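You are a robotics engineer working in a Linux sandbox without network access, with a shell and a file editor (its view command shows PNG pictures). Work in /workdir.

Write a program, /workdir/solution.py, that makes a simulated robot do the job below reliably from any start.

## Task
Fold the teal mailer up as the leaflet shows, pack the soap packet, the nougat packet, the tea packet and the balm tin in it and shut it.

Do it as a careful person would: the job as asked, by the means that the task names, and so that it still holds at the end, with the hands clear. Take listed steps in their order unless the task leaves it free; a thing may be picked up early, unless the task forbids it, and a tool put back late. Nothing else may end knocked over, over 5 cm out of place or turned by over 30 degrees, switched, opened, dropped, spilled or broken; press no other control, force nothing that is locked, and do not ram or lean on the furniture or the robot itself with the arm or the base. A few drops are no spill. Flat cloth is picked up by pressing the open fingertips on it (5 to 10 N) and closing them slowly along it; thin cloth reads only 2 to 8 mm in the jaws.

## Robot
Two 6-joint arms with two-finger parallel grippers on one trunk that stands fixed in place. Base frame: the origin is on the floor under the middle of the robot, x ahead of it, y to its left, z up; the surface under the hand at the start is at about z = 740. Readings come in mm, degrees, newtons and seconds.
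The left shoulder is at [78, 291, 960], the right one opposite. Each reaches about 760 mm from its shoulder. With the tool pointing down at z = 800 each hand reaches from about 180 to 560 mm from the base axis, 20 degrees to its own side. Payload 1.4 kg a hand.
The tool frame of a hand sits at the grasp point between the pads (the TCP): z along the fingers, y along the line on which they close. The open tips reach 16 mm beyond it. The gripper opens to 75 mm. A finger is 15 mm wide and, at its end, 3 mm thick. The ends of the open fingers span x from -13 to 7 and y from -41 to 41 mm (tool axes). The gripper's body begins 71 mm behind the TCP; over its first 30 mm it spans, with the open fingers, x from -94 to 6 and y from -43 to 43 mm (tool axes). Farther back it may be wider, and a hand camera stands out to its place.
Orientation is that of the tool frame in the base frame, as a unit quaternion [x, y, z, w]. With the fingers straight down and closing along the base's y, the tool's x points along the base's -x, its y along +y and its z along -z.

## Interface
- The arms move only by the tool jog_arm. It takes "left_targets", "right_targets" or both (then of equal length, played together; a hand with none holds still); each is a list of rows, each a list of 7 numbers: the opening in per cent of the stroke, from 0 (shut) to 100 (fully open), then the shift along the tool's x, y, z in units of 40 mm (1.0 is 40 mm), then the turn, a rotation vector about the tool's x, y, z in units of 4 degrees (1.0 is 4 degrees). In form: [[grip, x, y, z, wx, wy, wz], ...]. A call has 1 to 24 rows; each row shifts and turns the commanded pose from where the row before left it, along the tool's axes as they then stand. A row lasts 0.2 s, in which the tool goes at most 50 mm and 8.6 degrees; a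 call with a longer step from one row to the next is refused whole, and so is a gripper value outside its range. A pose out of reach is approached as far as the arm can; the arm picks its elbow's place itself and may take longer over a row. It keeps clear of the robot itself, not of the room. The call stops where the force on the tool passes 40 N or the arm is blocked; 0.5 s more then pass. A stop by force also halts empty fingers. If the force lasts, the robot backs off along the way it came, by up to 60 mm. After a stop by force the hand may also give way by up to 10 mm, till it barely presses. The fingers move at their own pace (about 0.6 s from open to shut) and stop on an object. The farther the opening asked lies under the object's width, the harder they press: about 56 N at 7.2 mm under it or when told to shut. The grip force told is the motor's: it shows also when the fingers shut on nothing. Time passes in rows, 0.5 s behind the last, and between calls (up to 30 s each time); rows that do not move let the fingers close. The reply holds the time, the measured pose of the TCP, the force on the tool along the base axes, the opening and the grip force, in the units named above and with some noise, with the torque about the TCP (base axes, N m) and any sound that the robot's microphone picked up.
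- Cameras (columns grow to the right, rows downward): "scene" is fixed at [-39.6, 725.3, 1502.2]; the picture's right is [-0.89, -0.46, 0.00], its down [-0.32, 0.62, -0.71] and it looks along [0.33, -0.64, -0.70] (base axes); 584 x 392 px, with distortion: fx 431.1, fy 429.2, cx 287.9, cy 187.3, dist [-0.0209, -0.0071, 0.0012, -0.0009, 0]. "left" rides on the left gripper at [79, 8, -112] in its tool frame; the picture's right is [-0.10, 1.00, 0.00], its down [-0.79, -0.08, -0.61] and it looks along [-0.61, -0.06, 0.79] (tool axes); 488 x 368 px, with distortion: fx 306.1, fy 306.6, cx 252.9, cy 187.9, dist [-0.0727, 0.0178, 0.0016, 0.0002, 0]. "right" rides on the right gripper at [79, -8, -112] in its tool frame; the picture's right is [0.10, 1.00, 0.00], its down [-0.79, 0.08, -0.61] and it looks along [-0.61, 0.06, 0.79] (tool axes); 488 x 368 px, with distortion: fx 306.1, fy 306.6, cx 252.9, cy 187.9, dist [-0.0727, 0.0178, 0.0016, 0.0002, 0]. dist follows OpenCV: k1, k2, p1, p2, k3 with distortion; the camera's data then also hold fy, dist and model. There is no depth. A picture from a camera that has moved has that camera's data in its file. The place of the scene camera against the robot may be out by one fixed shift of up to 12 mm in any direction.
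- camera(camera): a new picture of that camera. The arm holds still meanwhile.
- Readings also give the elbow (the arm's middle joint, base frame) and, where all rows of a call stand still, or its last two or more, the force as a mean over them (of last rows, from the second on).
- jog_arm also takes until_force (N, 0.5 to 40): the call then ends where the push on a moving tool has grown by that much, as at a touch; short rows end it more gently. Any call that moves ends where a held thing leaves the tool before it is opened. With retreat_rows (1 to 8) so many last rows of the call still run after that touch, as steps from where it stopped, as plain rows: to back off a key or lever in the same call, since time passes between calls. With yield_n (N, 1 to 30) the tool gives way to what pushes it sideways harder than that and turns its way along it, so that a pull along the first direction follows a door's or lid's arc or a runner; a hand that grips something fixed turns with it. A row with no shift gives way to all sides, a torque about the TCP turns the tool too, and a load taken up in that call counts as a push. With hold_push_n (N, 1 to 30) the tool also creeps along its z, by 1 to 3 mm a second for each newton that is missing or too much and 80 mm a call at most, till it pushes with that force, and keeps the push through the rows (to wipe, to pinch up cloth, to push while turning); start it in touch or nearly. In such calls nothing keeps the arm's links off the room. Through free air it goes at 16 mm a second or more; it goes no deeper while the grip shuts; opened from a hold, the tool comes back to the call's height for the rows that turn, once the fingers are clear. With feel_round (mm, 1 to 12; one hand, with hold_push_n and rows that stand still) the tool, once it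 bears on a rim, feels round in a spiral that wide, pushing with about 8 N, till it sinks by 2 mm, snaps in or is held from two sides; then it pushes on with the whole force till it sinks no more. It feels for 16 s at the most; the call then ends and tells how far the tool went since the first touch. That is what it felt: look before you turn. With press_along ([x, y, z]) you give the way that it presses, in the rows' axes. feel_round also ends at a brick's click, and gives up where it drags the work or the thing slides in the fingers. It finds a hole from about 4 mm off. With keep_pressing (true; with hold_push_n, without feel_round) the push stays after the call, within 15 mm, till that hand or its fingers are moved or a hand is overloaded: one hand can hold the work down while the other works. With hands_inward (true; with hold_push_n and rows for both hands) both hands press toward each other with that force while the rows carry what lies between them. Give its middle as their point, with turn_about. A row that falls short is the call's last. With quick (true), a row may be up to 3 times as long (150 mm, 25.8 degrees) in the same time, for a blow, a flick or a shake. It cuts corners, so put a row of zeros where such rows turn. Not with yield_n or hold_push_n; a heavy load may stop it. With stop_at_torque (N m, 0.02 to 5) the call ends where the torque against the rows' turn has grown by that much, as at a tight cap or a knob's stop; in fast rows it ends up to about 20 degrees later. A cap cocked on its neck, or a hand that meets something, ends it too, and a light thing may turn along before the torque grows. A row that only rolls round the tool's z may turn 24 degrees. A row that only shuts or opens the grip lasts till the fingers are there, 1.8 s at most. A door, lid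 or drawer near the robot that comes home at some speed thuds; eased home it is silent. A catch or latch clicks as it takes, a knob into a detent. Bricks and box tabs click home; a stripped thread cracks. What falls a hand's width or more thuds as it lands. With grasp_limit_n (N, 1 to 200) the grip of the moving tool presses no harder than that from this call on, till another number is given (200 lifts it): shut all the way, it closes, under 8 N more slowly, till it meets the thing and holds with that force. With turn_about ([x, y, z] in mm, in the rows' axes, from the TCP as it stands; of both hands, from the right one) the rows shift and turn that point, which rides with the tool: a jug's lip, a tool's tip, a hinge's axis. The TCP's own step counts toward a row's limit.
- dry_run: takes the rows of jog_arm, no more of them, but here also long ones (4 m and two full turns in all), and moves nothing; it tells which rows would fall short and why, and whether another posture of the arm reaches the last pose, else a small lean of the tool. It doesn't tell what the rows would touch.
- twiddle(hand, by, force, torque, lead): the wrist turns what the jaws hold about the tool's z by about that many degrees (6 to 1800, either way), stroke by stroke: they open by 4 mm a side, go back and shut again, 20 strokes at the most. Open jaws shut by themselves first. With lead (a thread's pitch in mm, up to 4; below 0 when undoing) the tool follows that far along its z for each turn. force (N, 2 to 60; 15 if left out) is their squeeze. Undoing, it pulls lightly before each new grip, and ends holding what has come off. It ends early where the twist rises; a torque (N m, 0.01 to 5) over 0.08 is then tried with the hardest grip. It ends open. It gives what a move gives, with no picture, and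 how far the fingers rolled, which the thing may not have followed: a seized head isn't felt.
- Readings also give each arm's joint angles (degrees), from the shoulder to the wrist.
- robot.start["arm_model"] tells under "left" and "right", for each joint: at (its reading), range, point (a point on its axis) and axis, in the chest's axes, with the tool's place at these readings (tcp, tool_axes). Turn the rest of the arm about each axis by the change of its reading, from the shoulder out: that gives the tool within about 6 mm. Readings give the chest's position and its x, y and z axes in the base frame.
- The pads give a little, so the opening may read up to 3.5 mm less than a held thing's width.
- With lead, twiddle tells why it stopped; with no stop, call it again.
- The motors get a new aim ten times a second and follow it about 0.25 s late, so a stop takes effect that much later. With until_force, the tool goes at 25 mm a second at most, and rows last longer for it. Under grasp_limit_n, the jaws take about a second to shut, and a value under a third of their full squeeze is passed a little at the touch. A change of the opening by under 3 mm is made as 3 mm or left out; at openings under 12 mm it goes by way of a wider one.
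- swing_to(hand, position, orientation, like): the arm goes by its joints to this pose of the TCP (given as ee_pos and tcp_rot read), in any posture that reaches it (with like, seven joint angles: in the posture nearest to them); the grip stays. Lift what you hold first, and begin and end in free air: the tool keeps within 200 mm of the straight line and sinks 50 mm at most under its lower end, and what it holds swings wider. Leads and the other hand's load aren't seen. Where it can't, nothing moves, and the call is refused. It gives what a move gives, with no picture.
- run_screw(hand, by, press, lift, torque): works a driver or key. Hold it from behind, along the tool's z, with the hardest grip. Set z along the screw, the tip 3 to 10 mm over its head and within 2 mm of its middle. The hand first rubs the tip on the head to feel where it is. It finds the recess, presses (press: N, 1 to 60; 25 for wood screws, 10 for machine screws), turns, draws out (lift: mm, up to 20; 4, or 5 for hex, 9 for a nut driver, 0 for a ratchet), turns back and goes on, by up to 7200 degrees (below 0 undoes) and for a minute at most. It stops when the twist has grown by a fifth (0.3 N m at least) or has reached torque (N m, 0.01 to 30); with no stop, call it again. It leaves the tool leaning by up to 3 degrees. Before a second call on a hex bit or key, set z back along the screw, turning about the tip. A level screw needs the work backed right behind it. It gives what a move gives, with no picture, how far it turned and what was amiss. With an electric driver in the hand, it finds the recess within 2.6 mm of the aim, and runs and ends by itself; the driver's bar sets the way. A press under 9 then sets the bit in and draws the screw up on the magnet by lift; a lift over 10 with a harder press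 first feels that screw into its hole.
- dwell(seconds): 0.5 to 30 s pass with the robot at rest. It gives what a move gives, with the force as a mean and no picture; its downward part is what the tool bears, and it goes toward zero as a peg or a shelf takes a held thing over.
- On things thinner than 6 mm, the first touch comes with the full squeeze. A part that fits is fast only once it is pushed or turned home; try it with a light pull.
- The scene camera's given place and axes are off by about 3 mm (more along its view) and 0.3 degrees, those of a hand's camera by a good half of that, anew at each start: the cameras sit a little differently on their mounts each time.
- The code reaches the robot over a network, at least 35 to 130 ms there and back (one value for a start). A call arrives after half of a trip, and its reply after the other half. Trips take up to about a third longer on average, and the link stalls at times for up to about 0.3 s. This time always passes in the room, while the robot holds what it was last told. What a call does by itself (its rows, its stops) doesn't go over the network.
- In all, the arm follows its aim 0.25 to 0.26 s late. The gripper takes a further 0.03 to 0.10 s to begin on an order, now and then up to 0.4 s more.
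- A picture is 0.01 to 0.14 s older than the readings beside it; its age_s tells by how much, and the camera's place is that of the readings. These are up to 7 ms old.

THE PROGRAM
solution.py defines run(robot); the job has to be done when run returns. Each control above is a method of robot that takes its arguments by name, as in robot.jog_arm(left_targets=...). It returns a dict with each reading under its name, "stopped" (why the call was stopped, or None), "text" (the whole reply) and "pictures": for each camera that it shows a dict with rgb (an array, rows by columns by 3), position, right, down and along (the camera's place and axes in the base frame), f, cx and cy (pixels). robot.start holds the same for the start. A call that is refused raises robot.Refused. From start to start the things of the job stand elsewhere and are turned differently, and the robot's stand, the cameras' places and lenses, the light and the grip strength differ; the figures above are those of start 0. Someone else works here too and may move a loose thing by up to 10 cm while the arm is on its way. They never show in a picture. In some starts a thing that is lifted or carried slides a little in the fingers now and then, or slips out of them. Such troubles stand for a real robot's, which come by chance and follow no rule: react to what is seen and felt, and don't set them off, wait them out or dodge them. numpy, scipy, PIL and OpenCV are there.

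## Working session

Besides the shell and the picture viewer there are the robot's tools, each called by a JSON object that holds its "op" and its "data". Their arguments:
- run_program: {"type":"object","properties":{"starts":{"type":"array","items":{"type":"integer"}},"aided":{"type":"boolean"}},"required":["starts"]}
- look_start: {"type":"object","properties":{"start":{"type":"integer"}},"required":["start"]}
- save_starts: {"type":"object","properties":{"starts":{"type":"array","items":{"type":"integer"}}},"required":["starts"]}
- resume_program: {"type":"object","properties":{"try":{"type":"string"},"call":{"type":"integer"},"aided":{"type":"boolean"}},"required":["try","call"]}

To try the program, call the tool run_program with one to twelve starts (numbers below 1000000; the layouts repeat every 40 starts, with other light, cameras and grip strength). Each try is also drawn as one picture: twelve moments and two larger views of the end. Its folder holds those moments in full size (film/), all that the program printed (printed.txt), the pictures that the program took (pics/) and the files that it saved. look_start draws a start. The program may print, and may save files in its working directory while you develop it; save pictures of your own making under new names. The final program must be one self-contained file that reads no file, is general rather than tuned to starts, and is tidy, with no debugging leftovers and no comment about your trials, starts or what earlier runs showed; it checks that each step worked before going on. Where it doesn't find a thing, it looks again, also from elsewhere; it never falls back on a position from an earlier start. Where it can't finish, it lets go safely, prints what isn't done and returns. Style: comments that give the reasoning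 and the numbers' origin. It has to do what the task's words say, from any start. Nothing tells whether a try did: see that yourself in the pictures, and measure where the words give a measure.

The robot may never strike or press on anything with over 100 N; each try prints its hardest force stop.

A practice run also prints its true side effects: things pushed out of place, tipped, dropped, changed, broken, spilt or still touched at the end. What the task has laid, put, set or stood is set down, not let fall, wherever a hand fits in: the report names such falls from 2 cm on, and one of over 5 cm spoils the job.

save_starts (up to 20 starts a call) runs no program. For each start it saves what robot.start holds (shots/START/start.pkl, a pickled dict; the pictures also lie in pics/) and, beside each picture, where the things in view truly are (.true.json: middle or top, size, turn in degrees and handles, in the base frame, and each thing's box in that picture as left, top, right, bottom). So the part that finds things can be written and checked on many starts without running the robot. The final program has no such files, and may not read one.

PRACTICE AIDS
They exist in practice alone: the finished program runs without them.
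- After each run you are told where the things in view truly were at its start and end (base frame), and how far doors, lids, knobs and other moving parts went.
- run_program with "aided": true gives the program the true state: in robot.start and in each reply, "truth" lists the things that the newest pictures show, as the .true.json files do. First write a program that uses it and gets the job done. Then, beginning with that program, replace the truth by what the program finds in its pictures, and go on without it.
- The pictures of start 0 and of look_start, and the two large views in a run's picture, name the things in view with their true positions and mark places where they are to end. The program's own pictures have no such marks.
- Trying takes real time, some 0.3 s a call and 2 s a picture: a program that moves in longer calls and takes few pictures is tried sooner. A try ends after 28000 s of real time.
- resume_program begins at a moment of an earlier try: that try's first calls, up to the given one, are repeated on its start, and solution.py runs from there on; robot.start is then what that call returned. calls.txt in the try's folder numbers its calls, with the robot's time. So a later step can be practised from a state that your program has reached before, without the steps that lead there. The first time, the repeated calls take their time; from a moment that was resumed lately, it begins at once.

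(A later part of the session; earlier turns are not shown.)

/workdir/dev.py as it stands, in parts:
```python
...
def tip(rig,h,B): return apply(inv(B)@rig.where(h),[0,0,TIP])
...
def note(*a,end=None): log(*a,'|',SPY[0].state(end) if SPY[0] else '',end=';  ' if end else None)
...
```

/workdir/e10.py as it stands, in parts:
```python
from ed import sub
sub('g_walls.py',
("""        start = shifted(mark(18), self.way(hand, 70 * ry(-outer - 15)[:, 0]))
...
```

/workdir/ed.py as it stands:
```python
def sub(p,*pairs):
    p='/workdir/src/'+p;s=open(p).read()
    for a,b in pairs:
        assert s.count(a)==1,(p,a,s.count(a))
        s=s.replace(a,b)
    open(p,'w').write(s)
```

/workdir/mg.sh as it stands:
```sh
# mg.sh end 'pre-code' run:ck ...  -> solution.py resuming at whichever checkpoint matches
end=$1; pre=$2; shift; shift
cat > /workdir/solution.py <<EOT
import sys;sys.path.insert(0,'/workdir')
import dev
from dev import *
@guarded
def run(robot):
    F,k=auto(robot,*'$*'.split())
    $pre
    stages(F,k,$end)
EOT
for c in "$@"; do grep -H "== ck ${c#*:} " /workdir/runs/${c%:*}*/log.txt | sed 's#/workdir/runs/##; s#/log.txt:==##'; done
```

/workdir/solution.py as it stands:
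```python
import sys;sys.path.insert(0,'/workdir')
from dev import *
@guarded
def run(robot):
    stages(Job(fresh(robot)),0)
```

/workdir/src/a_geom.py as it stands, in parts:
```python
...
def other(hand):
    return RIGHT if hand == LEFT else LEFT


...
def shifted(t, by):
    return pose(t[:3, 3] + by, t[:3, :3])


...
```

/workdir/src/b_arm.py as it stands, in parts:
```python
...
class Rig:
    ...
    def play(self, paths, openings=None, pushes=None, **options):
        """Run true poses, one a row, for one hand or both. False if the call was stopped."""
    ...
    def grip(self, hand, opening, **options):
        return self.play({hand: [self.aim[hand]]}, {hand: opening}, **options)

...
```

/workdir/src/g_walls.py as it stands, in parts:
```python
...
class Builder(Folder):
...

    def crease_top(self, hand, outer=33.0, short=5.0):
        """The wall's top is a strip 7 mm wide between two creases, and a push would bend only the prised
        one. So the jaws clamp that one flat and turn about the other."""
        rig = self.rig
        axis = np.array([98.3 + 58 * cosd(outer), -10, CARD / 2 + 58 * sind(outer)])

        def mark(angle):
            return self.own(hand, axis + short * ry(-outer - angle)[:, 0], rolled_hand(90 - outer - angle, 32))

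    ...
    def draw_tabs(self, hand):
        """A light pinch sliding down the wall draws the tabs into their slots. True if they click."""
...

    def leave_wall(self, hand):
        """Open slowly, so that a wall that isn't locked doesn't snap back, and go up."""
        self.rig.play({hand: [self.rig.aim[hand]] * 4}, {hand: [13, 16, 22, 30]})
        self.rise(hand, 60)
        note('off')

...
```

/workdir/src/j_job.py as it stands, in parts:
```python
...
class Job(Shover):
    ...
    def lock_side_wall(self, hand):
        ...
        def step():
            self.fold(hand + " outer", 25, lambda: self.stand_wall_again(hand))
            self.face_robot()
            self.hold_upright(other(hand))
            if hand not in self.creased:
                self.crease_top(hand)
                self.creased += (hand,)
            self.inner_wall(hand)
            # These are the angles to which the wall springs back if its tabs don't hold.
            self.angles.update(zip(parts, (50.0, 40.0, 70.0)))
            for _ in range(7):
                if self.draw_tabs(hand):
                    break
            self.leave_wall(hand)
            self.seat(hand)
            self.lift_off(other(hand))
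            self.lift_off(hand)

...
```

```bash
cd /workdir && awk '/== ck 9 /,0' runs/143_start222/log.txt | cut -c1-170 | head -120; cat T.py; python T.py 130
```

```text
== ck 9 at call 528 t=801
pin [12.2 -6.6  1.6] [-1.2 -0.3 17.4] | #531 
rails [-90.8  -6.6  52.8] | #534 B=74 lo=10 lt=5 li=37
square [-93.8  -7.2  45. ] | #535 F=92 B=83 lfe=73 rfe=87 lbe=72 lo=2 lt=-0 li=19 ro=31
eased [-93.9  -7.1  46.1] | #536 F=90 B=82 rfe=84 lo=9
clamped 2.4 [150.1 -11.4  35.4] | #542 ri=19
  off axis 3 | #543 rt=10 ri=29
  off axis 2 | #544 ro=33 rt=19 ri=38
  off axis 2 | #545 ro=31 rt=40
  off axis 2 | #546 ro=29 rt=62
turned 2.4 [142.3 -10.   38.4] | #547 
off | #550 rt=35 ri=23
    [175.  33.  36.  54.] [175.  -7.  36.] 36.5 | #552 
down [102.8 -13.5  13.8] | #568 rfe=89 rbe=89 ro=89 rt=76 ri=87
pinched 0 8.3 [ 94.2 -12.4  15.5] | #569 lfe=71 lbe=70 rt=68 ri=112
    [101.5  30.   13.    0. ] [ 99. -11.  25.] 11.5 | #570 ri=108 tilt=3
again 8.8 | #571 lbe=68 rt=72
slid [ 94.5 -13.9  11.2] 9.3 | #573 lo=7 tilt=0
    [101.5  30.   13.    0. ] [ 99. -12.  25.] 12.6 | #575 rt=68 tilt=3
again 8.8 | #576 lfe=69 lbe=67 rt=71 x=453
slid [ 95.6 -15.2  11.8] 9.4 | #578 ro=90 y=-7 tilt=0
    [101.5  30.   13.    0. ] [100. -13.  25.] 12.6 | #580 lo=6 rt=69 tilt=3
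again 9.0 | #581 rt=71
slid [ 96.  -15.5  11.1] 9.6 | #583 lbe=65 tilt=0
    [101.5  30.   13.    0. ] [100. -12.  23.] 12.6 | #585 lfe=67 rt=68 tilt=3
again 8.8 | #586 rt=71
slid [ 96.3 -14.6  11.8] 9.6 | #588 lfe=65 lbe=63 lo=3 x=451 tilt=0
    [101.5  30.   13.    0. ] [101. -11.  24.] 12.6 | #590 rt=68 tilt=3
again 9.0 | #591 lbe=61 rt=70 ri=110
slid [ 97.1 -13.5  11.5] 9.8 | #593 y=-9 yaw=-95 tilt=0
    [101.5  30.   13.    0. ] [102. -12.  23.] 12.8 | #595 lfe=63 rt=68 tilt=3
again 9.0 | #596 lbe=59 rt=71
slid [ 97.3 -14.4  10.3] 9.6 | #598 x=449 tilt=0
    [101.5  30.   13.    0. ] [101. -12.  23.] 12.6 | #600 rt=68 ri=108 tilt=3
again 8.8 | #601 rt=70 ri=110
slid [ 98.  -13.4  10.4] 9.8 | #603 lfe=62 tilt=0
off | #606 ro=82 rt=50 ri=78 tilt=4
seat [76.5  0.8 59.1] | #609 lfe=57 lbe=56 rbe=87 lo=2 ro=58 rt=39 ri=80 rw=-6 y=-11 tilt=0
SEE [438.  -5.] -94.0 err -11 5 1.1 lfe~78 ro~50 rt~68 0.94 | #624 lfe=62 rfe=82 rbe=79 ro=51 rt=41 ri=65 rw=-1
pin [ 9.4 -4.3  1.7] [-0.3 -0.2 17.5] | #627 F=84 B=80 lid=-2 lbe=62 lo=13
rails [-86.8 -12.3  49.3] | #630 F=82 B=87 rfe=80 lbe=59 rbe=83 lo=11 ro=48
rails [-86.8   0.9  48.4] | #632 B=79 rbe=77 lo=13
square [-88.3  -1.3  45. ] | #633 B=90 lbe=57 rbe=86 lo=5 ro=47 lw=-8
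eased [-88.1  -2.7  45. ] | #634 
    [175.  33.  36.  54.] [172.  -8.  33.] 36.0 | #638 
down [98.6 -8.  17. ] | #653 rfe=89 rbe=89 ro=88 rt=63 ri=96
pinched 0 8.5 [93.3 -6.7 17.4] | #654 ro=90 rt=69 ri=111
    [101.5  30.   13.    0. ] [97. -8. 25.] 11.2 | #655 ri=109 tilt=2
again 8.6 | #656 rt=71
slid [ 92.2 -10.2  13.6] 9.3 | #658 lw=-7 tilt=0
    [101.5  30.   13.    0. ] [97. -9. 23.] 12.6 | #660 rt=68 y=-9 tilt=2
again 8.8 | #661 rt=71
slid [ 92.  -10.8  11.5] 9.4 | #663 F=83 tilt=0
    [101.5  30.   13.    0. ] [ 97. -10.  23.] 12.6 | #665 rt=68 tilt=3
again 9.0 | #666 rt=71
slid [ 92.3 -11.5   9.9] 9.4 | #668 yaw=-97 tilt=0
    [101.5  30.   13.    0. ] [96. -9. 23.] 12.6 | #670 rt=69 tilt=3
again 9.0 | #671 rt=72
slid [ 92.1 -11.2   9.4] 9.4 | #673 F=84 tilt=0
    [101.5  30.   13.    0. ] [97. -9. 23.] 12.6 | #675 rt=68 tilt=4
again 9.0 | #676 rt=71
slid [ 92.6 -11.7   7.6] 9.6 | #678 x=447 tilt=0
    [101.5  30.   13.    0. ] [97. -9. 23.] 12.6 | #680 rt=69 tilt=4
again 9.0 | #681 rt=72 y=-11
slid [ 92.9 -11.4   7.1] 9.4 | #683 F=85 tilt=0
    [101.5  30.   13.    0. ] [97. -9. 22.] 12.6 | #685 rt=68 tilt=4
again 9.0 | #686 lbe=55 rt=71
slid [ 93.8 -11.8   6.1] 9.4 | #688 tilt=0
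off | #691 lbe=57 lo=17 rt=61 ri=104 lw=-1 x=449 y=-9 tilt=17
seat [105.1 -24.7   4.2] | #694 F=66 B=56 lid=1 lfe=79 rfe=78 lbe=76 rbe=73 lo=68 lw=3 x=447 y=48 yaw=-86 tilt=68
SEE [509.  75.] -84.7 err 54 18 2.4 F~58 rfe~60 lbe~89 lo~25 ro~28 rt~0 0.52 | #709 F=69 lfe=72 lbe=62 lo=23 ro=38 rt=42 ri=64 y=57
TROUBLE the left arm can't reach where it has to go | #710 B=67
SEE [513.  63.] -84.7 err 58 6 2.4 F~52 rfe~60 lbe~125 li~1 ro~31 rt~21 ri~73 0.48 | #724 
TROUBLE the left arm can't reach where it has to go | #725 lw=1
SEE [513.  60.] -84.7 err 58 2 2.4 F~51 rfe~60 lbe~125 li~-2 rt~27 ri~74 0.50 | #739 
TROUBLE the left arm can't reach where it has to go | #740 
SEE [513.  60.] -85.1 err 58 2 2.0 F~51 rfe~60 lbe~125 li~-2 rt~53 ri~80 0.50 | #754 
TROUBLE the left arm can't reach where it has to go | #755 
SEE [513.  60.] -85.7 err 58 2 1.4 F~51 rfe~60 lbe~125 li~-2 rt~53 ri~98 0.51 | #769 
TROUBLE the left arm can't reach where it has to go | #770 
SEE [513.  60.] -85.7 err 58 2 1.4 F~51 rfe~60 lbe~123 li~-2 rt~53 ri~101 0.51 | #784 
TROUBLE the mailer won't stand facing the robot | #784 
SEE [513.  60.] -85.7 err 58 2 1.4 F~51 rfe~56 lbe~124 lo~24 li~-2 ro~35 rt~53 ri~101 0.51 | #798 
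TROUBLE the left arm can't reach where it has to go | #799 
SEE [513.  60.] -85.4 err 58 2 1.6 F~51 rfe~55 lbe~123 li~-2 rt~53 ri~102 0.50 | #813 
TROUBLE the left arm can't reach where it has to go | #814 
SEE [514.  60.] -85.4 err 59 2 1.6 F~51 rfe~55 lbe~123 li~-2 rt~51 ri~101 0.50 | #828 
TROUBLE the left arm can't reach where it has to go | #829 
SEE [514.  60.] -85.4 err 59 2 1.6 F~51 rfe~48 lbe~123 li~-2 rt~51 ri~100 0.51 | #843 
TROUBLE the left arm can't reach where it has to go | #844 
SEE [514.  60.] -85.4 err 59 2 1.6 F~51 rfe~48 lbe~123 li~-2 rt~54 ri~101 0.50 | #858 
TROUBLE the left arm can't reach where it has to go | #859 
SEE [514.  60.] -85.4 err 59 2 1.6 F~51 lfe~80 rfe~48 lbe~121 li~-2 rt~59 ri~101 0.51 | #873 
TROUBLE the mailer won't stand facing the robot | #873 
SEE [514.  58.] -84.5 err 59 0 2.5 F~51 lfe~80 rfe~88 lbe~121 lo~25 li~-2 ro~37 rt~70 ri~90 0.53 | #887 
ock_side_walls
    self.lock_side_wall(RIGHT)
    ~~~~~~~~~~~~~~~~~~~^^^^^^^
  File "/workdir/src/j_job.py", line 224, in lock_side_wall
    self.persist(f"the {hand} side wall won't lock", step, lambda: self.angles[hand + " outer"] > 84, look, tries=4)
    ~~~~~~~~~~~~^^^^^^^^^^^^^^^^^^^^^^^^^^^^^^^^^^^^^^^^^^^^^^^^^^^^^^^^^^^^^^^^^^^^^^^^^^^^^^^^^^^^^^^^^^^^^^^^^^^^
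  File "/workdir/src/i_things.py", line 320, in persist
    raise Trouble(complaint)
dev.Trouble: the right side wall won't lock

wall 1701
import glob,re,sys
for f in sorted(glob.glob('runs/*/log.txt')):
    n=int(f.split('/')[1][:3])
    if n<int(sys.argv[1]): continue
    st={};out=[];state=0
    for l in open(f):
        if '|' in l:
            st.update({k:float(v) for k,v in re.findall(r'(\w+)=(-?\d+)',l.split('|')[1])})
            m=re.search(r'\| #(\d+)',l);c=int(m[1]) if m else 0
        w=l.split('|')[0].strip()
        g=lambda *k:' '.join(f'{x}={st.get(x,0):.0f}' for x in k)
        r=lambda w:' '.join(str(round(float(x))) for x in re.findall(r'-?\d+\.\d*',w))
        if w.startswith('eased') and state==0: out+=['E '+r(w),g('F','B','rfe','rbe')];state=1
        elif w.startswith('clamped') and state==1: out+=['C '+r(w)];state=2
        elif w.startswith('turned') and state==2: out+=['T '+r(w),g('ro','rt','ri')];state=3
        elif w.startswith('off') and state==3: out+=[g('rt')];state=4;c0=c
        elif w.startswith('down') and state==4: out+=['D%d'%(c-c0),g('rt')];state=5;k=0
        elif w.startswith('slid') and state==5: k+=1
        elif w.startswith('seat') and state==5: out+=['n%d'%k,g('ro')];state=6
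    if out: print(f.split('/')[1][:3],f.split('start')[1][:-8],'|'.join(out))
132 190 E -95 0 46|F=84 B=86 rfe=80 rbe=77|C 2 148 -9 38|T 3 143 -9 42|ro=38 rt=90 ri=1|rt=52|D15|rt=96|n1|ro=90
133 190 E -95 -2 46|F=90 B=84 rfe=85 rbe=74|C 3 144 -11 38|T 2 146 -10 38|ro=34 rt=88 ri=8|rt=51|D12|rt=95|n2|ro=90
134 190 E -94 0 46|F=85 B=86 rfe=80 rbe=77|C 3 140 -7 38|T 2 145 -5 42|ro=37 rt=84 ri=10|rt=48|D22|rt=58|n7|ro=90
135 190 E -95 0 46|F=85 B=86 rfe=80 rbe=76|C 3 140 -10 37|T 2 140 -8 42|ro=40 rt=88 ri=2|rt=51|D19|rt=82|n4|ro=90
140 190 E -95 0 47|F=91 B=83 rfe=86 rbe=74|C 2 149 -9 38|T 3 142 -8 43|ro=40 rt=90 ri=-0|rt=52|D18|rt=86|n1|ro=90
141 118 E -92 -9 47|F=89 B=83 rfe=81 rbe=72|C 2 151 -10 35|T 3 142 -10 40|ro=34 rt=62 ri=35|rt=35|D17|rt=86|n1|ro=89
141 78 E -94 -5 47|F=83 B=86 rfe=78 rbe=75|C 2 150 -9 36|T 3 143 -6 42|ro=37 rt=77 ri=17|rt=45|D18|rt=88|n1|ro=90
143 222 E -94 -7 46|F=90 B=82 rfe=84 rbe=73|C 2 150 -11 35|T 2 142 -10 38|ro=29 rt=62 ri=38|rt=35|D18|rt=76|n7|ro=58
143 225 E -94 2 47|F=87 B=84 rfe=82 rbe=73|C 2 150 -11 36|T 2 142 -11 37|ro=35 rt=85 ri=11|rt=50|D14|rt=91|n1|ro=90
```

```bash
cd /workdir && python T.py 95 | head -60
```

```text
112 17 E -91 -3 42|F=87 B=86 rfe=79 rbe=74|C 3 151 -11 34|T 3 140 -10 41|ro=39 rt=78 ri=14|rt=39|D13|rt=98|n5|ro=89
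113 41 E -91 0 45|F=88 B=86 rfe=80 rbe=77|C 2 150 -11 36|T 3 141 -10 43|ro=42 rt=78 ri=12|rt=39|D14|rt=84|n1|ro=90
113 43 E -88 -7 45|F=82 B=88 rfe=77 rbe=78|C 2 151 -10 34|T 3 142 -10 39|ro=31 rt=75 ri=24|rt=38|D20|rt=76|n5|ro=89
113 44 E -91 -4 40|F=88 B=85 rfe=80 rbe=73|C 2 150 -8 36|T 3 141 -9 39|ro=37 rt=78 ri=16|rt=39|D15|rt=97|n1|ro=89
113 49 E -113 26 2|F=84 B=56 rfe=78 rbe=74|C 2 149 -11 36|T 3 141 -8 42|ro=41 rt=78 ri=12|rt=39|D28|rt=22|n5|ro=53
113 50 E -91 -6 43|F=89 B=85 rfe=78 rbe=72|C 2 154 -10 34|T 2 143 -10 40|ro=31 rt=60 ri=38|rt=29|D16|rt=94|n1|ro=89
113 51 E -88 -5 41|F=85 B=87 rfe=81 rbe=79|C 2 150 -11 35|T 2 142 -10 37|ro=33 rt=86 ri=11|rt=43|D13|rt=96|n1|ro=90
113 52 E -91 -4 43|F=86 B=85 rfe=78 rbe=74|C 3 150 -11 36|T 3 141 -10 40|ro=38 rt=82 ri=10|rt=41|D12|rt=97|n1|ro=90
113 53 E -110 45 10|F=84 B=47 rfe=77 rbe=72|C 2 149 -10 37|T 2 142 -10 37|ro=31 rt=86 ri=12|rt=44|D25|rt=60|n5|ro=19
113 57 E -88 -4 42|F=89 B=83 rfe=82 rbe=76|C 2 150 -10 36|T 3 140 -10 42|ro=41 rt=75 ri=15|rt=38|D12|rt=88|n5|ro=90
117 80 E -98 -1 43|F=91 B=83 rfe=85 rbe=74|C 2 150 -10 36|T 3 140 -10 39|ro=36 rt=84 ri=12|rt=49|D18|rt=88|n5|ro=90
117 81 E -95 0 47|F=90 B=86 rfe=84 rbe=77|C 3 149 -10 36|T 3 140 -11 37|ro=35 rt=84 ri=11|rt=49|D14|rt=98|n1|ro=89
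117 82 E -95 -4 44|F=88 B=83 rfe=80 rbe=72|C 3 150 -10 35|T 3 142 -10 37|ro=33 rt=78 ri=20|rt=45|D18|rt=87|n1|ro=90
117 83 E -93 -4 46|F=89 B=83 rfe=82 rbe=74|C 2 149 -7 37|T 3 140 -6 39|ro=35 rt=80 ri=16|rt=46|D14|rt=90|n1|ro=90
117 84 E -96 -3 43|F=86 B=83 rfe=78 rbe=73|C 3 149 -10 36|T 3 140 -10 40|ro=42 rt=83 ri=4|rt=48|D14|rt=99|n1|ro=90
117 85 E -95 -7 42|F=91 B=84 rfe=86 rbe=77|C 2 147 -11 37|T 2 142 -11 39|ro=38 rt=89 ri=3|rt=52|D14|rt=94|n5|ro=90
117 87 E -92 -5 47|F=90 B=85 rfe=84 rbe=75|C 3 150 -10 35|T 3 141 -9 41|ro=39 rt=82 ri=11|rt=48|D15|rt=96|n1|ro=90
117 89 E -95 -2 46|F=89 B=84 rfe=82 rbe=74|C 3 150 -11 35|T 3 141 -12 36|ro=32 rt=84 ri=15|rt=49|D22|rt=92|n1|ro=89
117 90 E -92 -2 45|F=89 B=87 rfe=80 rbe=77|C 2 150 -10 34|T 3 141 -9 39|ro=34 rt=77 ri=20|rt=44|D14|rt=98|n1|ro=89
117 91 E -94 -6 44|F=83 B=85 rfe=78 rbe=77|C 3 150 -12 35|T 3 141 -11 42|ro=42 rt=79 ri=9|rt=46|D16|rt=90|n1|ro=90
118 86 E -95 -1 46|F=82 B=86 rfe=78 rbe=72|C 3 152 -8 35|T 3 141 -6 41|ro=36 rt=80 ri=15|rt=46|D18|rt=73|n0|ro=57
118 88 E -91 -2 47|F=88 B=86 rfe=79 rbe=72|C 0 151 -7 38
118 92 E -94 -1 47|F=83 B=84 rfe=80 rbe=74|C 2 147 -10 39|T 3 141 -9 42|ro=42 rt=86 ri=3|rt=50|D16|rt=92|n0|ro=60
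118 93 E -95 -3 47|F=89 B=83 rfe=81 rbe=72|C 2 151 -9 36|T 3 142 -9 40|ro=32 rt=52 ri=46|rt=28|D18|rt=88|n0|ro=89
118 94 E -95 0 47|F=81 B=87 rfe=80 rbe=80|C 3 146 -8 39|T 3 142 -6 42|ro=42 rt=88 ri=0|rt=52|D14|rt=71|n0|ro=58
118 95 E -97 -1 47|F=82 B=85 rfe=78 rbe=75|C 3 151 -10 37|T 3 141 -9 40|ro=36 rt=84 ri=9|rt=49|D18|rt=80|n0|ro=54
118 96 E -92 -4 47|F=91 B=84 rfe=86 rbe=76|C 3 149 -9 37|T 3 140 -9 39|ro=36 rt=82 ri=13|rt=48|D14|rt=93|n0|ro=89
118 97 E -94 -2 46|F=90 B=85 rfe=83 rbe=75|C 3 150 -12 35|T 3 142 -11 39|ro=36 rt=85 ri=11|rt=50|D14|rt=95|n0|ro=89
119 120 E -97 0 45|F=90 B=81 rfe=86 rbe=75|C 3 148 -10 37|T 3 142 -9 39|ro=40 rt=90 ri=2|rt=53|D15|rt=76|n7|ro=90
119 121 E -94 1 50|F=91 B=83 rfe=88 rbe=75|C 3 147 -10 39|T 3 144 -8 42|ro=40 rt=82 ri=8|rt=47|D28|rt=87|n7|ro=85
119 122 E -96 -2 45|F=90 B=81 rfe=82 rbe=70|C 2 150 -9 36|T 3 141 -10 43|ro=42 rt=80 ri=8|rt=46|D15|rt=75|n7|ro=90
119 128 E -95 -2 48|F=88 B=84 rfe=80 rbe=71|C 2 152 -11 33|T 2 143 -12 39|ro=30 rt=56 ri=44|rt=31|D22|rt=91|n1|ro=89
119 132 E -95 -2 48|F=89 B=84 rfe=83 rbe=76|C 3 146 -10 37|T 3 143 -9 42|ro=41 rt=82 ri=8|rt=48|D24|rt=91|n7|ro=86
119 133 E -92 -3 47|F=90 B=84 rfe=83 rbe=73|C 3 150 -12 34|T 3 142 -11 37|ro=33 rt=83 ri=15|rt=48|D22|rt=93|n1|ro=89
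119 134 E -95 -1 47|F=91 B=83 rfe=86 rbe=75|C 3 146 -10 39|T 3 145 -10 41|ro=39 rt=85 ri=8|rt=49|D18|rt=90|n7|ro=55
119 135 E -94 -1 46|F=88 B=84 rfe=80 rbe=73|C 3 150 -10 35|T 3 142 -9 38|ro=32 rt=74 ri=24|rt=42|D23|rt=94|n1|ro=89
119 136 E -95 -2 46|F=86 B=84 rfe=80 rbe=74|C 3 147 -8 39|T 3 140 -7 42|ro=40 rt=88 ri=1|rt=51|D13|rt=97|n1|ro=90
119 137 E -95 0 47|F=87 B=84 rfe=80 rbe=75|C 2 150 -9 37|T 3 140 -7 40|ro=41 rt=81 ri=8|rt=47|D14|rt=96|n1|ro=90
119 138 E -96 -2 44|F=88 B=85 rfe=80 rbe=76|C 2 150 -9 37|T 3 140 -9 42|ro=43 rt=75 ri=13|rt=43|D14|rt=99|n1|ro=90
119 139 E -96 -2 45|F=86 B=84 rfe=79 rbe=73|C 3 149 -10 36|T 3 143 -10 40|ro=38 rt=88 ri=3|rt=51|D14|rt=96|n1|ro=90
124 20 E -97 -1 47|F=84 B=83 rfe=78 rbe=71|C 3 150 -11 35|T 3 142 -11 36|ro=33 rt=81 ri=18|rt=47|D13|rt=91|n2|ro=90
124 24 E -96 1 48|F=87 B=83 rfe=78 rbe=73|C 3 150 -10 35|T 3 141 -9 40|ro=35 rt=73 ri=23|rt=42|D21|rt=88|n2|ro=89
124 29 E -94 -3 48|F=86 B=84 rfe=79 rbe=74|C 3 149 -9 36|T 3 141 -8 40|ro=40 rt=82 ri=8|rt=48|D14|rt=97|n2|ro=90
129 189 E -96 -1 47|F=86 B=84 rfe=80 rbe=74|C 3 149 -8 38|T 3 142 -7 41|ro=37 rt=82 ri=11|rt=48|D13|rt=96|n1|ro=90
129 190 E -95 0 47|F=92 B=82 rfe=88 rbe=73|C 3 146 -9 39|T 5 114 -4 57|ro=82 rt=47 ri=0|rt=27|D37|rt=58|n7|ro=49
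129 196 E -97 0 46|F=84 B=84 rfe=76 rbe=72|C 3 150 -9 35|T 3 142 -8 38|ro=32 rt=85 ri=13|rt=49|D13|rt=94|n1|ro=89
132 190 E -95 0 46|F=84 B=86 rfe=80 rbe=77|C 2 148 -9 38|T 3 143 -9 42|ro=38 rt=90 ri=1|rt=52|D15|rt=96|n1|ro=90
133 190 E -95 -2 46|F=90 B=84 rfe=85 rbe=74|C 3 144 -11 38|T 2 146 -10 38|ro=34 rt=88 ri=8|rt=51|D12|rt=95|n2|ro=90
134 190 E -94 0 46|F=85 B=86 rfe=80 rbe=77|C 3 140 -7 38|T 2 145 -5 42|ro=37 rt=84 ri=10|rt=48|D22|rt=58|n7|ro=90
135 190 E -95 0 46|F=85 B=86 rfe=80 rbe=76|C 3 140 -10 37|T 2 140 -8 42|ro=40 rt=88 ri=2|rt=51|D19|rt=82|n4|ro=90
140 190 E -95 0 47|F=91 B=83 rfe=86 rbe=74|C 2 149 -9 38|T 3 142 -8 43|ro=40 rt=90 ri=-0|rt=52|D18|rt=86|n1|ro=90
141 118 E -92 -9 47|F=89 B=83 rfe=81 rbe=72|C 2 151 -10 35|T 3 142 -10 40|ro=34 rt=62 ri=35|rt=35|D17|rt=86|n1|ro=89
141 78 E -94 -5 47|F=83 B=86 rfe=78 rbe=75|C 2 150 -9 36|T 3 143 -6 42|ro=37 rt=77 ri=17|rt=45|D18|rt=88|n1|ro=90
143 222 E -94 -7 46|F=90 B=82 rfe=84 rbe=73|C 2 150 -11 35|T 2 142 -10 38|ro=29 rt=62 ri=38|rt=35|D18|rt=76|n7|ro=58
143 225 E -94 2 47|F=87 B=84 rfe=82 rbe=73|C 2 150 -11 36|T 2 142 -11 37|ro=35 rt=85 ri=11|rt=50|D14|rt=91|n1|ro=90
```

```bash
cd /workdir && python - <<'E'
from ed import sub
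sub('g_walls.py',
('''    def leave_wall(self, hand):
        """Open slowly, so that a wall that isn't locked doesn't snap back, and go up."""
        self.rig.play({hand: [self.rig.aim[hand]] * 4}, {hand: [13, 16, 22, 30]})
''','''    def square_more(self, hand):
        """Lower an ear that props the wall's top up. The inner wall now keeps the long walls from leaning in,
        so the hand that holds them can draw harder, while the other eases its pinch on the ears."""
        rig = self.rig
        rig.grip(other(hand), 13)
        rig.play({hand: [rig.aim[hand]] * 4}, {hand: rig.opening[hand] - 4}, {hand: [-22 * UP]})
        note('more', self.tip(hand), rig.gap(hand))

    def leave_wall(self, hand):
        """Open slowly and wide, and go up: a wall that isn't locked would snap back, or wedge between the jaws."""
        self.rig.play({hand: [self.rig.aim[hand]] * 7}, {hand: [13, 16, 22, 30, 40, 52, 64]})
'''),
('outer=33.0, short=5.0','outer=33.0, short=3.5'))
sub('j_job.py',
('''            for _ in range(7):
                if self.draw_tabs(hand):
                    break
''','''            for draws in range(7):
                if self.draw_tabs(hand):
                    break
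                if draws in (0, 2, 4) and other(hand) + " outer" not in self.fixed:
                    self.square_more(other(hand))
'''))
E
sh mg.sh 10 "Job.crease_top.__defaults__=(33.0,5.0)" 143_start222:9 119_start120:9 119_start122:9
```

```text
143_start222 ck 9 at call 528 t=801
119_start120 ck 9 at call 551 t=872
119_start122 ck 9 at call 522 t=797
```

{"op": "resume_program", "data": {"try": "143_start222", "call": 528, "aided": true}}

```text
start 222: the program ran to its end; ended at 1117 s after 153 calls; force stops 0; side effects: none; picture: runs/144_start222/film.png
truly, at the start (base frame, mm): teal mailer middle [397.0, -16.0, 741.0], turned -38.0 degrees; soap packet middle [346.0, 228.0, 751.0], turned -148.0 degrees; teal mailer inside top [400.0, -13.0, 743.0], turned -38.0 degrees; nougat packet middle [320.0, 363.0, 750.0], turned 57.0 degrees; tea packet middle [412.0, -386.0, 751.0], turned 150.0 degrees; balm tin middle [427.0, -242.0, 751.0], turned 27.0 degrees; teal mailer left back ear middle [355.0, 124.0, 741.0], turned to 0.0 degrees (shut 90.0, open 0.0); teal mailer left outer wall middle [297.0, 63.0, 741.0], turned to -0.0 degrees (shut 90.0, open 0.0); teal mailer left wall top middle [272.0, 83.0, 741.0], turned to 0.0 degrees (shut 90.0, open 0.0); teal mailer left inner wall middle [247.0, 103.0, 741.0], turned to 0.0 degrees (shut 90.0, open 0.0); teal mailer left lid wing middle [418.0, 185.0, 741.0], turned to 0.0 degrees (shut 90.0, open 0.0); teal mailer left front ear middle [251.0, -8.0, 741.0], turned to -0.0 degrees (shut 90.0, open 0.0); teal mailer back wall middle [450.0, 51.0, 741.0], turned to -0.0 degrees (shut 90.0, open 0.0); teal mailer front wall middle [344.0, -83.0, 741.0], turned to 0.0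 degrees (shut 90.0, open 0.0); teal mailer lid middle [502.0, 117.0, 741.0], turned to -0.0 degrees (shut 90.0, open 0.0); teal mailer right front ear middle [439.0, -156.0, 741.0], turned to -0.0 degrees (shut 90.0, open 0.0)
truly, at the end (base frame, mm): teal mailer middle [455.0, -8.0, 741.0], turned -93.0 degrees; soap packet middle [507.0, 454.0, 751.0], turned -69.0 degrees; teal mailer inside top [459.0, -8.0, 743.0], turned -93.0 degrees; nougat packet middle [400.0, 459.0, 750.0], turned 27.0 degrees; balm tin middle [484.0, -481.0, 751.0], turned 35.0 degrees; teal mailer right lid wing middle [508.0, -120.0, 855.0], turned to 0.1 degrees (shut 90.0, open 0.0); teal mailer right wall top middle [450.0, -103.0, 800.0], turned to 89.1 degrees (shut 90.0, open 0.0); teal mailer left lid wing middle [521.0, 96.0, 855.0], turned to -1.0 degrees (shut 90.0, open 0.0); teal mailer left wall top middle [461.0, 87.0, 800.0], turned to 85.9 degrees (shut 90.0, open 0.0); teal mailer tuck flap middle [509.0, -11.0, 934.0], turned to 17.6 degrees (shut 90.0, open 0.0); teal mailer right outer wall middle [450.0, -107.0, 771.0], turned to 89.5 degrees (shut 90.0, open 0.0); teal mailer left outer wall middle [461.0, 90.0, 771.0], turned to 89.5 degrees (shut 90.0, open 0.0); teal mailer right inner wall middle [450.0, -99.0, 771.0], turned to 90.2 degrees (shut 90.0, open 0.0); teal mailer left inner wall middle [461.0, 83.0, 771.0], turned to 93.4 degrees (shut 90.0, open 0.0); teal mailer front wall middle [399.0, -5.0, 770.0], turned to 89.4 degrees (shut 90.0, open 0.0); teal mailer lid middle [514.0, -12.0, 854.0], turned to -1.2 degrees (shut 90.0, open 0.0)
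truly, parts that move: teal mailer left back ear turns from 90 (shut) to 0 (open) degrees: 0 at the start, -6.3 to 162.3 on the way, 89.5 at the end; teal mailer left outer wall turns from 90 (shut) to 0 (open) degrees: -0 at the start, -0.1 to 90.4 on the way, 89.5 at the end; teal mailer left wall top turns from 90 (shut) to 0 (open) degrees: 0 at the start, -0.4 to 98.6 on the way, 85.9 at the end; teal mailer left inner wall turns from 90 (shut) to 0 (open) degrees: 0 at the start, -0.1 to 106.3 on the way, 93.4 at the end; teal mailer left lid wing turns from 90 (shut) to 0 (open) degrees: 0 at the start, -1 to 0.1 on the way, -1 at the end; teal mailer left front ear turns from 90 (shut) to 0 (open) degrees: -0 at the start, -16.3 to 133.9 on the way, 89.5 at the end; teal mailer back wall turns from 90 (shut) to 0 (open) degrees: -0 at the start, -0 to 137.8 on the way, 89.4 at the end; teal mailer front wall turns from 90 (shut) to 0 (open) degrees: 0 at the start, 0 to 142.1 on the way, 89.4 at the end
```

```bash
cd /workdir; cut -c1-170 runs/144_start222/log.txt
```

```text
resumed 143_start222 9
pin [11.9 -7.   1.4] [-1.3  0.1 17.7] | #531 F=77 B=72 lfe=78 rfe=79 lbe=77 rbe=73 lo=38 ro=37 x=456 y=-4 yaw=-93
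rails [-90.7  -6.7  52.8] | #534 B=74 lo=10 lt=5 li=36
square [-94.   -7.1  45.1] | #535 F=92 B=84 lfe=73 rfe=87 lbe=72 lo=3 lt=-0 li=19
eased [-93.7  -7.9  45.8] | #536 F=90 B=82 rfe=84 lo=11
clamped 2.2 [150.7 -10.7  35.6] | #543 ro=31 ri=20
  off axis 4 | #544 ro=30 rt=9 ri=31
  off axis 2 | #545 ro=33 rt=17 ri=40
  off axis 2 | #546 ro=31 rt=38
  off axis 2 | #547 ro=28 rt=60
turned 2.4 [142.7  -9.9  38.4] | #548 
off | #551 rt=34 ri=23
    [175.  33.  36.  54.] [175.  -6.  36.] 36.3 | #553 
down [103.  -15.1  13.5] | #568 rfe=89 lbe=70 rbe=89 ro=89 rt=84 ri=81 x=454
pinched 0 8.5 [ 95.7 -13.8  15.3] | #569 lfe=69 rt=75 ri=105 y=-7
    [101.5  30.   13.    0. ] [102. -11.  27.] 13.4 | #570 
again 8.6 | #571 
   #573 heard: click, click
slid [ 95.  -10.3  19. ] 9.4 | #573 ro=90 rt=80 ri=101
off | #576 
seat [79.  -0.3 58. ] | #579 lfe=68 lo=9
SEE [445.  -1.] -91.6 err -9 7 1.1 lfe~78 lbe~90 lo~4 ro~91 rt~51 ri~70 0.95 | #594 T=12 ri=98
seat [78.2 -0.8 58.5] | #597 B=88 rt=82
ears in [-50.3   4.3  35. ] | #603 lfe=80 lbe=149 lo=17 ri=97
spread [-47.8   1.8  35.5] | #604 lbe=162 rt=83
off | #605 lbe=94
    [234.  14.   0.  54.] [-235.  -11.   15.] 0.0 | #608 
    [205.5   5.    0.   54. ] [-207.   -8.    7.] 0.0 | #609 
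    [ 83.  101.9   0.   54. ] [-88.  -7. 102.] 0.0 | #611 lfe=89 lo=86 lt=5 li=30
    [190.  70.   0.  54.] [-190.  -10.   70.] 0.0 | #612 lfe=84 lo=40 lt=1 li=23
SEE [446.  -1.] -91.6 err -9 7 1.3 lo~40 0.91 | #626 T=18
seat [78.8 -0.7 58.2] | #629 F=88 ri=95
clamped 2.6 [-149.3  -10.3   36.1] | #633 lfe=82 lo=33 lt=14 li=4
  off axis 5 | #634 lo=40 lt=24
  off axis 7 | #635 lfe=84 lo=42 lt=41
  off axis 6 | #636 lo=41 lt=62 li=8 rt=85
  off axis 8 | #637 lo=43 lt=76 li=11
turned 2.7 [-140.1   -8.8   43.5] | #638 lt=79 li=8
off | #641 lfe=82 lo=32 lt=46 li=14
    [175.  33.  36.  54.] [-177.   -7.   35.] 36.5 | #643 
down [-99.6  -7.3  18.9] | #655 lfe=90 lbe=91 lo=90 lt=99 li=60 ri=93
pinched 0 8.5 [-96.   -5.3  20.8] | #656 lt=74 li=106 rt=87 y=-9
    [101.5  30.   13.    0. ] [-103.   -8.   26.] 12.5 | #657 lt=79 li=100
again 8.6 | #658 x=456
   #660 heard: click, click
slid [-96.1  -9.   18.1] 9.4 | #660 ri=92
off | #663 lt=80 li=99 rt=89
seat [-80.2  -2.7  56.5] | #666 lt=84 li=95 ri=90
SEE [446.  -2.] -92.5 err -10 6 0.7 lo~91 0.92 | #681 
== ck 10 at call 681 t=1117
wall 485
```

```bash
cd /workdir && sh mg.sh 9 "Job.crease_top.__defaults__=(33.0,5.0);F.rests={'front':77.5,'back':74};F.lock_side_wall(RIGHT)" 143_start222:9
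```

```text
143_start222 ck 9 at call 528 t=801
```

{"op": "resume_program", "data": {"try": "143_start222", "call": 528, "aided": true}}

```text
start 222: the program ran to its end; ended at 933 s after 66 calls; force stops 0; side effects: none; picture: runs/145_start222/film.png
truly, at the start (base frame, mm): teal mailer middle [397.0, -16.0, 741.0], turned -38.0 degrees; soap packet middle [346.0, 228.0, 751.0], turned -148.0 degrees; teal mailer inside top [400.0, -13.0, 743.0], turned -38.0 degrees; nougat packet middle [320.0, 363.0, 750.0], turned 57.0 degrees; tea packet middle [412.0, -386.0, 751.0], turned 150.0 degrees; balm tin middle [427.0, -242.0, 751.0], turned 27.0 degrees; teal mailer left back ear middle [355.0, 124.0, 741.0], turned to 0.0 degrees (shut 90.0, open 0.0); teal mailer left outer wall middle [297.0, 63.0, 741.0], turned to -0.0 degrees (shut 90.0, open 0.0); teal mailer left wall top middle [272.0, 83.0, 741.0], turned to 0.0 degrees (shut 90.0, open 0.0); teal mailer left inner wall middle [247.0, 103.0, 741.0], turned to 0.0 degrees (shut 90.0, open 0.0); teal mailer left lid wing middle [418.0, 185.0, 741.0], turned to 0.0 degrees (shut 90.0, open 0.0); teal mailer left front ear middle [251.0, -8.0, 741.0], turned to -0.0 degrees (shut 90.0, open 0.0); teal mailer back wall middle [450.0, 51.0, 741.0], turned to -0.0 degrees (shut 90.0, open 0.0); teal mailer front wall middle [344.0, -83.0, 741.0], turned to 0.0 degrees (shut 90.0, open 0.0); teal mailer lid middle [502.0, 117.0, 741.0], turned to -0.0 degrees (shut 90.0, open 0.0); teal mailer right front ear middle [439.0, -156.0, 741.0], turned to -0.0 degrees (shut 90.0, open 0.0)
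truly, at the end (base frame, mm): teal mailer middle [455.0, -6.0, 741.0], turned -93.0 degrees; soap packet middle [507.0, 454.0, 751.0], turned -69.0 degrees; teal mailer inside top [459.0, -6.0, 743.0], turned -93.0 degrees; nougat packet middle [400.0, 459.0, 750.0], turned 27.0 degrees; tea packet middle [377.0, -482.0, 751.0], turned 60.0 degrees; teal mailer right lid wing middle [512.0, -117.0, 855.0], turned to 0.1 degrees (shut 90.0, open 0.0); teal mailer left lid wing middle [521.0, 99.0, 855.0], turned to 0.1 degrees (shut 90.0, open 0.0); teal mailer right wall top middle [451.0, -101.0, 800.0], turned to 81.1 degrees (shut 90.0, open 0.0); teal mailer left front ear middle [426.0, 98.0, 770.0], turned to 70.3 degrees (shut 90.0, open 0.0); teal mailer left inner wall middle [463.0, 180.0, 770.0], turned to 19.2 degrees (shut 90.0, open 0.0); teal mailer tuck flap middle [515.0, -9.0, 934.0], turned to 11.9 degrees (shut 90.0, open 0.0); teal mailer right outer wall middle [451.0, -105.0, 771.0], turned to 89.6 degrees (shut 90.0, open 0.0); teal mailer left wall top middle [462.0, 152.0, 755.0], turned to -0.4 degrees (shut 90.0, open 0.0); teal mailer right inner wall middle [451.0, -98.0, 772.0], turned to 98.2 degrees (shut 90.0, open 0.0); teal mailer left outer wall middle [461.0, 120.0, 748.0], turned to 12.3 degrees (shut 90.0, open 0.0); teal mailer left back ear middle [494.0, 96.0, 770.0], turned to 69.3 degrees (shut 90.0, open 0.0)
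truly, parts that move: teal mailer left back ear turns from 90 (shut) to 0 (open) degrees: 0 at the start, 0 to 77.3 on the way, 69.3 at the end; teal mailer left outer wall turns from 90 (shut) to 0 (open) degrees: -0 at the start, -0 to 38.5 on the way, 12.3 at the end; teal mailer left wall top turns from 90 (shut) to 0 (open) degrees: 0 at the start, -0.4 to 4.3 on the way, -0.4 at the end; teal mailer left inner wall turns from 90 (shut) to 0 (open) degrees: 0 at the start, 0 to 32.5 on the way, 19.2 at the end; teal mailer left lid wing turns from 90 (shut) to 0 (open) degrees: 0 at the start, 0 to 0.1 on the way, 0.1 at the end; teal mailer left front ear turns from 90 (shut) to 0 (open) degrees: -0 at the start, -0 to 77.5 on the way, 70.3 at the end; teal mailer back wall turns from 90 (shut) to 0 (open) degrees: -0 at the start, -0 to 87.7 on the way, 87.7 at the end; teal mailer front wall turns from 90 (shut) to 0 (open) degrees: 0 at the start, 0 to 90.9 on the way, 88.6 at the end
```

```bash
cd /workdir; cut -c1-170 runs/145_start222/log.txt | grep -v "off axis\|^    \["
```

```text
resumed 143_start222 9
pin [10.9 -6.9  1.6] [-0.5  0.  16.8] | #531 F=77 B=72 lfe=78 rfe=79 lbe=77 rbe=73 lo=38 ro=37 ri=23 x=456 y=-4 yaw=-93
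rails [-90.8  -6.9  52.5] | #534 B=74 lo=11 lt=4 li=32
square [-93.5  -7.4  45.4] | #535 F=91 B=84 lfe=73 rfe=86 lbe=71 lo=6 lt=-0 li=19 ro=29
eased [-93.6  -8.2  46.1] | #536 F=89 B=83 rfe=82 lo=13
clamped 2.4 [151.3 -10.4  35. ] | #542 ri=20
turned 2.4 [142.3  -9.2  39.1] | #547 
off | #550 rt=34 ri=23
down [102.6 -13.8  14.3] | #568 rfe=89 rbe=89 ro=89 rt=86 ri=77
pinched 0 8.5 [ 94.9 -12.3  16.5] | #569 lfe=70 rt=73 ri=107 y=-6
again 8.5 | #571 
   #573 heard: click, click
slid [ 94.5 -11.2  16.1] 9.4 | #573 rt=80 ri=100
off | #576 
seat [78.6 -1.  58.1] | #579 lbe=69
SEE [446.   0.] -91.2 err -9 6 1.2 lfe~78 lbe~91 lo~9 ro~91 rt~52 ri~70 0.95 | #594 T=12 ri=98
wall 198
```

```bash
cd /workdir && sh mg.sh 9 "Job.crease_top.__defaults__=(33.0,5.0);F.rests={'front':80,'back':77};F.lock_side_wall(RIGHT)" 143_start222:9
```

```text
143_start222 ck 9 at call 528 t=801
```

{"op": "resume_program", "data": {"try": "143_start222", "call": 528, "aided": true}}

```text
start 222: the program ran to its end; ended at 942 s after 71 calls; force stops 0; side effects: none; picture: runs/146_start222/film.png
truly, at the start (base frame, mm): teal mailer middle [397.0, -16.0, 741.0], turned -38.0 degrees; soap packet middle [346.0, 228.0, 751.0], turned -148.0 degrees; teal mailer inside top [400.0, -13.0, 743.0], turned -38.0 degrees; nougat packet middle [320.0, 363.0, 750.0], turned 57.0 degrees; tea packet middle [412.0, -386.0, 751.0], turned 150.0 degrees; balm tin middle [427.0, -242.0, 751.0], turned 27.0 degrees; teal mailer left back ear middle [355.0, 124.0, 741.0], turned to 0.0 degrees (shut 90.0, open 0.0); teal mailer left outer wall middle [297.0, 63.0, 741.0], turned to -0.0 degrees (shut 90.0, open 0.0); teal mailer left wall top middle [272.0, 83.0, 741.0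], turned to 0.0 degrees (shut 90.0, open 0.0); teal mailer left inner wall middle [247.0, 103.0, 741.0], turned to 0.0 degrees (shut 90.0, open 0.0); teal mailer left lid wing middle [418.0, 185.0, 741.0], turned to 0.0 degrees (shut 90.0, open 0.0); teal mailer left front ear middle [251.0, -8.0, 741.0], turned to -0.0 degrees (shut 90.0, open 0.0); teal mailer back wall middle [450.0, 51.0, 741.0], turned to -0.0 degrees (shut 90.0, open 0.0); teal mailer front wall middle [344.0, -83.0, 741.0], turned to 0.0 degrees (shut 90.0, open 0.0); teal mailer lid middle [502.0, 117.0, 741.0], turned to -0.0 degrees (shut 90.0, open 0.0); teal mailer right front ear middle [439.0, -156.0, 741.0], turned to -0.0 degrees (shut 90.0, open 0.0)
truly, at the end (base frame, mm): teal mailer middle [454.0, -8.0, 741.0], turned -93.0 degrees; soap packet middle [507.0, 454.0, 751.0], turned -69.0 degrees; teal mailer inside top [458.0, -8.0, 743.0], turned -93.0 degrees; nougat packet middle [400.0, 459.0, 750.0], turned 27.0 degrees; tea packet middle [377.0, -482.0, 751.0], turned 60.0 degrees; teal mailer right lid wing middle [511.0, -119.0, 855.0], turned to 0.1 degrees (shut 90.0, open 0.0); teal mailer left lid wing middle [521.0, 97.0, 855.0], turned to 0.1 degrees (shut 90.0, open 0.0); teal mailer right wall top middle [450.0, -103.0, 800.0], turned to 83.6 degrees (shut 90.0, open 0.0); teal mailer left front ear middle [425.0, 98.0, 770.0], turned to 66.5 degrees (shut 90.0, open 0.0); teal mailer left inner wall middle [463.0, 180.0, 764.0], turned to 18.3 degrees (shut 90.0, open 0.0); teal mailer tuck flap middle [514.0, -11.0, 934.0], turned to 11.9 degrees (shut 90.0, open 0.0); teal mailer right outer wall middle [450.0, -106.0, 771.0], turned to 89.5 degrees (shut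 90.0, open 0.0); teal mailer right inner wall middle [450.0, -99.0, 772.0], turned to 95.6 degrees (shut 90.0, open 0.0); teal mailer left wall top middle [462.0, 151.0, 751.0], turned to -0.8 degrees (shut 90.0, open 0.0); teal mailer left outer wall middle [460.0, 119.0, 746.0], turned to 9.1 degrees (shut 90.0, open 0.0); teal mailer left back ear middle [495.0, 97.0, 770.0], turned to 62.3 degrees (shut 90.0, open 0.0)
truly, parts that move: teal mailer left back ear turns from 90 (shut) to 0 (open) degrees: 0 at the start, 0 to 77.3 on the way, 62.3 at the end; teal mailer left outer wall turns from 90 (shut) to 0 (open) degrees: -0 at the start, -0 to 38.5 on the way, 9.1 at the end; teal mailer left wall top turns from 90 (shut) to 0 (open) degrees: 0 at the start, -0.8 to 4.6 on the way, -0.8 at the end; teal mailer left inner wall turns from 90 (shut) to 0 (open) degrees: 0 at the start, 0 to 35.7 on the way, 18.3 at the end; teal mailer left lid wing turns from 90 (shut) to 0 (open) degrees: 0 at the start, 0 to 0.1 on the way, 0.1 at the end; teal mailer left front ear turns from 90 (shut) to 0 (open) degrees: -0 at the start, -0 to 77.5 on the way, 66.5 at the end; teal mailer back wall turns from 90 (shut) to 0 (open) degrees: -0 at the start, -0 to 87.7 on the way, 87.7 at the end; teal mailer front wall turns from 90 (shut) to 0 (open) degrees: 0 at the start, 0 to 89 on the way, 89 at the end
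```

```bash
cd /workdir; cut -c1-170 runs/146_start222/log.txt | grep -v "off axis\|^    \["
```

```text
resumed 143_start222 9
pin [11.1 -7.   1.7] [-0.6  0.1 15.4] | #531 F=77 B=72 lfe=78 rfe=79 lbe=77 rbe=73 lo=38 ro=37 ri=23 x=456 y=-4 yaw=-93
rails [-91.2  -5.3  52.6] | #534 B=74 lbe=76 lo=11 lt=5 li=36
square [-93.4  -6.9  46.4] | #535 F=88 B=85 lfe=74 lbe=70 rbe=75 lo=16 lt=-0 li=20 ro=28
eased [-93.2  -7.2  46.8] | #536 F=86 B=84 rbe=73
clamped 2.4 [150.5 -10.8  34.5] | #543 ro=30 ri=20
turned 2.4 [142.5  -9.3  38.5] | #548 
off | #551 rt=35 ri=23
down [101.3 -12.4  12.5] | #566 rfe=89 rbe=90 ro=89 rt=91 ri=71
pinched 0 8.3 [94.9 -9.5 16.6] | #567 lfe=70 lbe=68 rt=70 ri=110 y=-6
again 9.0 | #569 lbe=65 ri=109
slid [ 95.4 -13.8  11.1] 9.4 | #571 rt=79 ri=101 tilt=0
more [-93.3  -6.8  46.4] 51.0 | #574 lfe=68 lo=10
again 8.6 | #576 
   #578 heard: click, click
slid [ 95.4 -11.2  15.8] 9.4 | #578 
off | #581 lbe=64 ri=100
seat [78.5  0.4 57.9] | #584 lfe=66 lbe=62 rt=82 ri=97 y=-8
SEE [444.  -1.] -92.0 err -11 7 0.6 lfe~79 lbe~90 lo~4 ro~90 rt~52 ri~78 0.94 | #599 T=12 x=454
wall 231
```

```bash
cd /workdir && cat >> dev.py <<'E'
def sway(dy,more):
    real=Job.square
    def square(self,hand):
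        real(self,hand);rig=self.rig
        rig.play({hand:[shifted(rig.aim[hand],self.way(hand,(0,dy,0)))]*4},{hand:rig.opening[hand]+more},{hand:[-22*UP]});note('swayed',self.tip(hand),rig.gap(hand))
    Job.square=square
E
sh mg.sh 9 "Job.crease_top.__defaults__=(33.0,5.0);sway(4,3.5);F.lock_side_wall(RIGHT)" 143_start222:9
```

```text
143_start222 ck 9 at call 528 t=801
```

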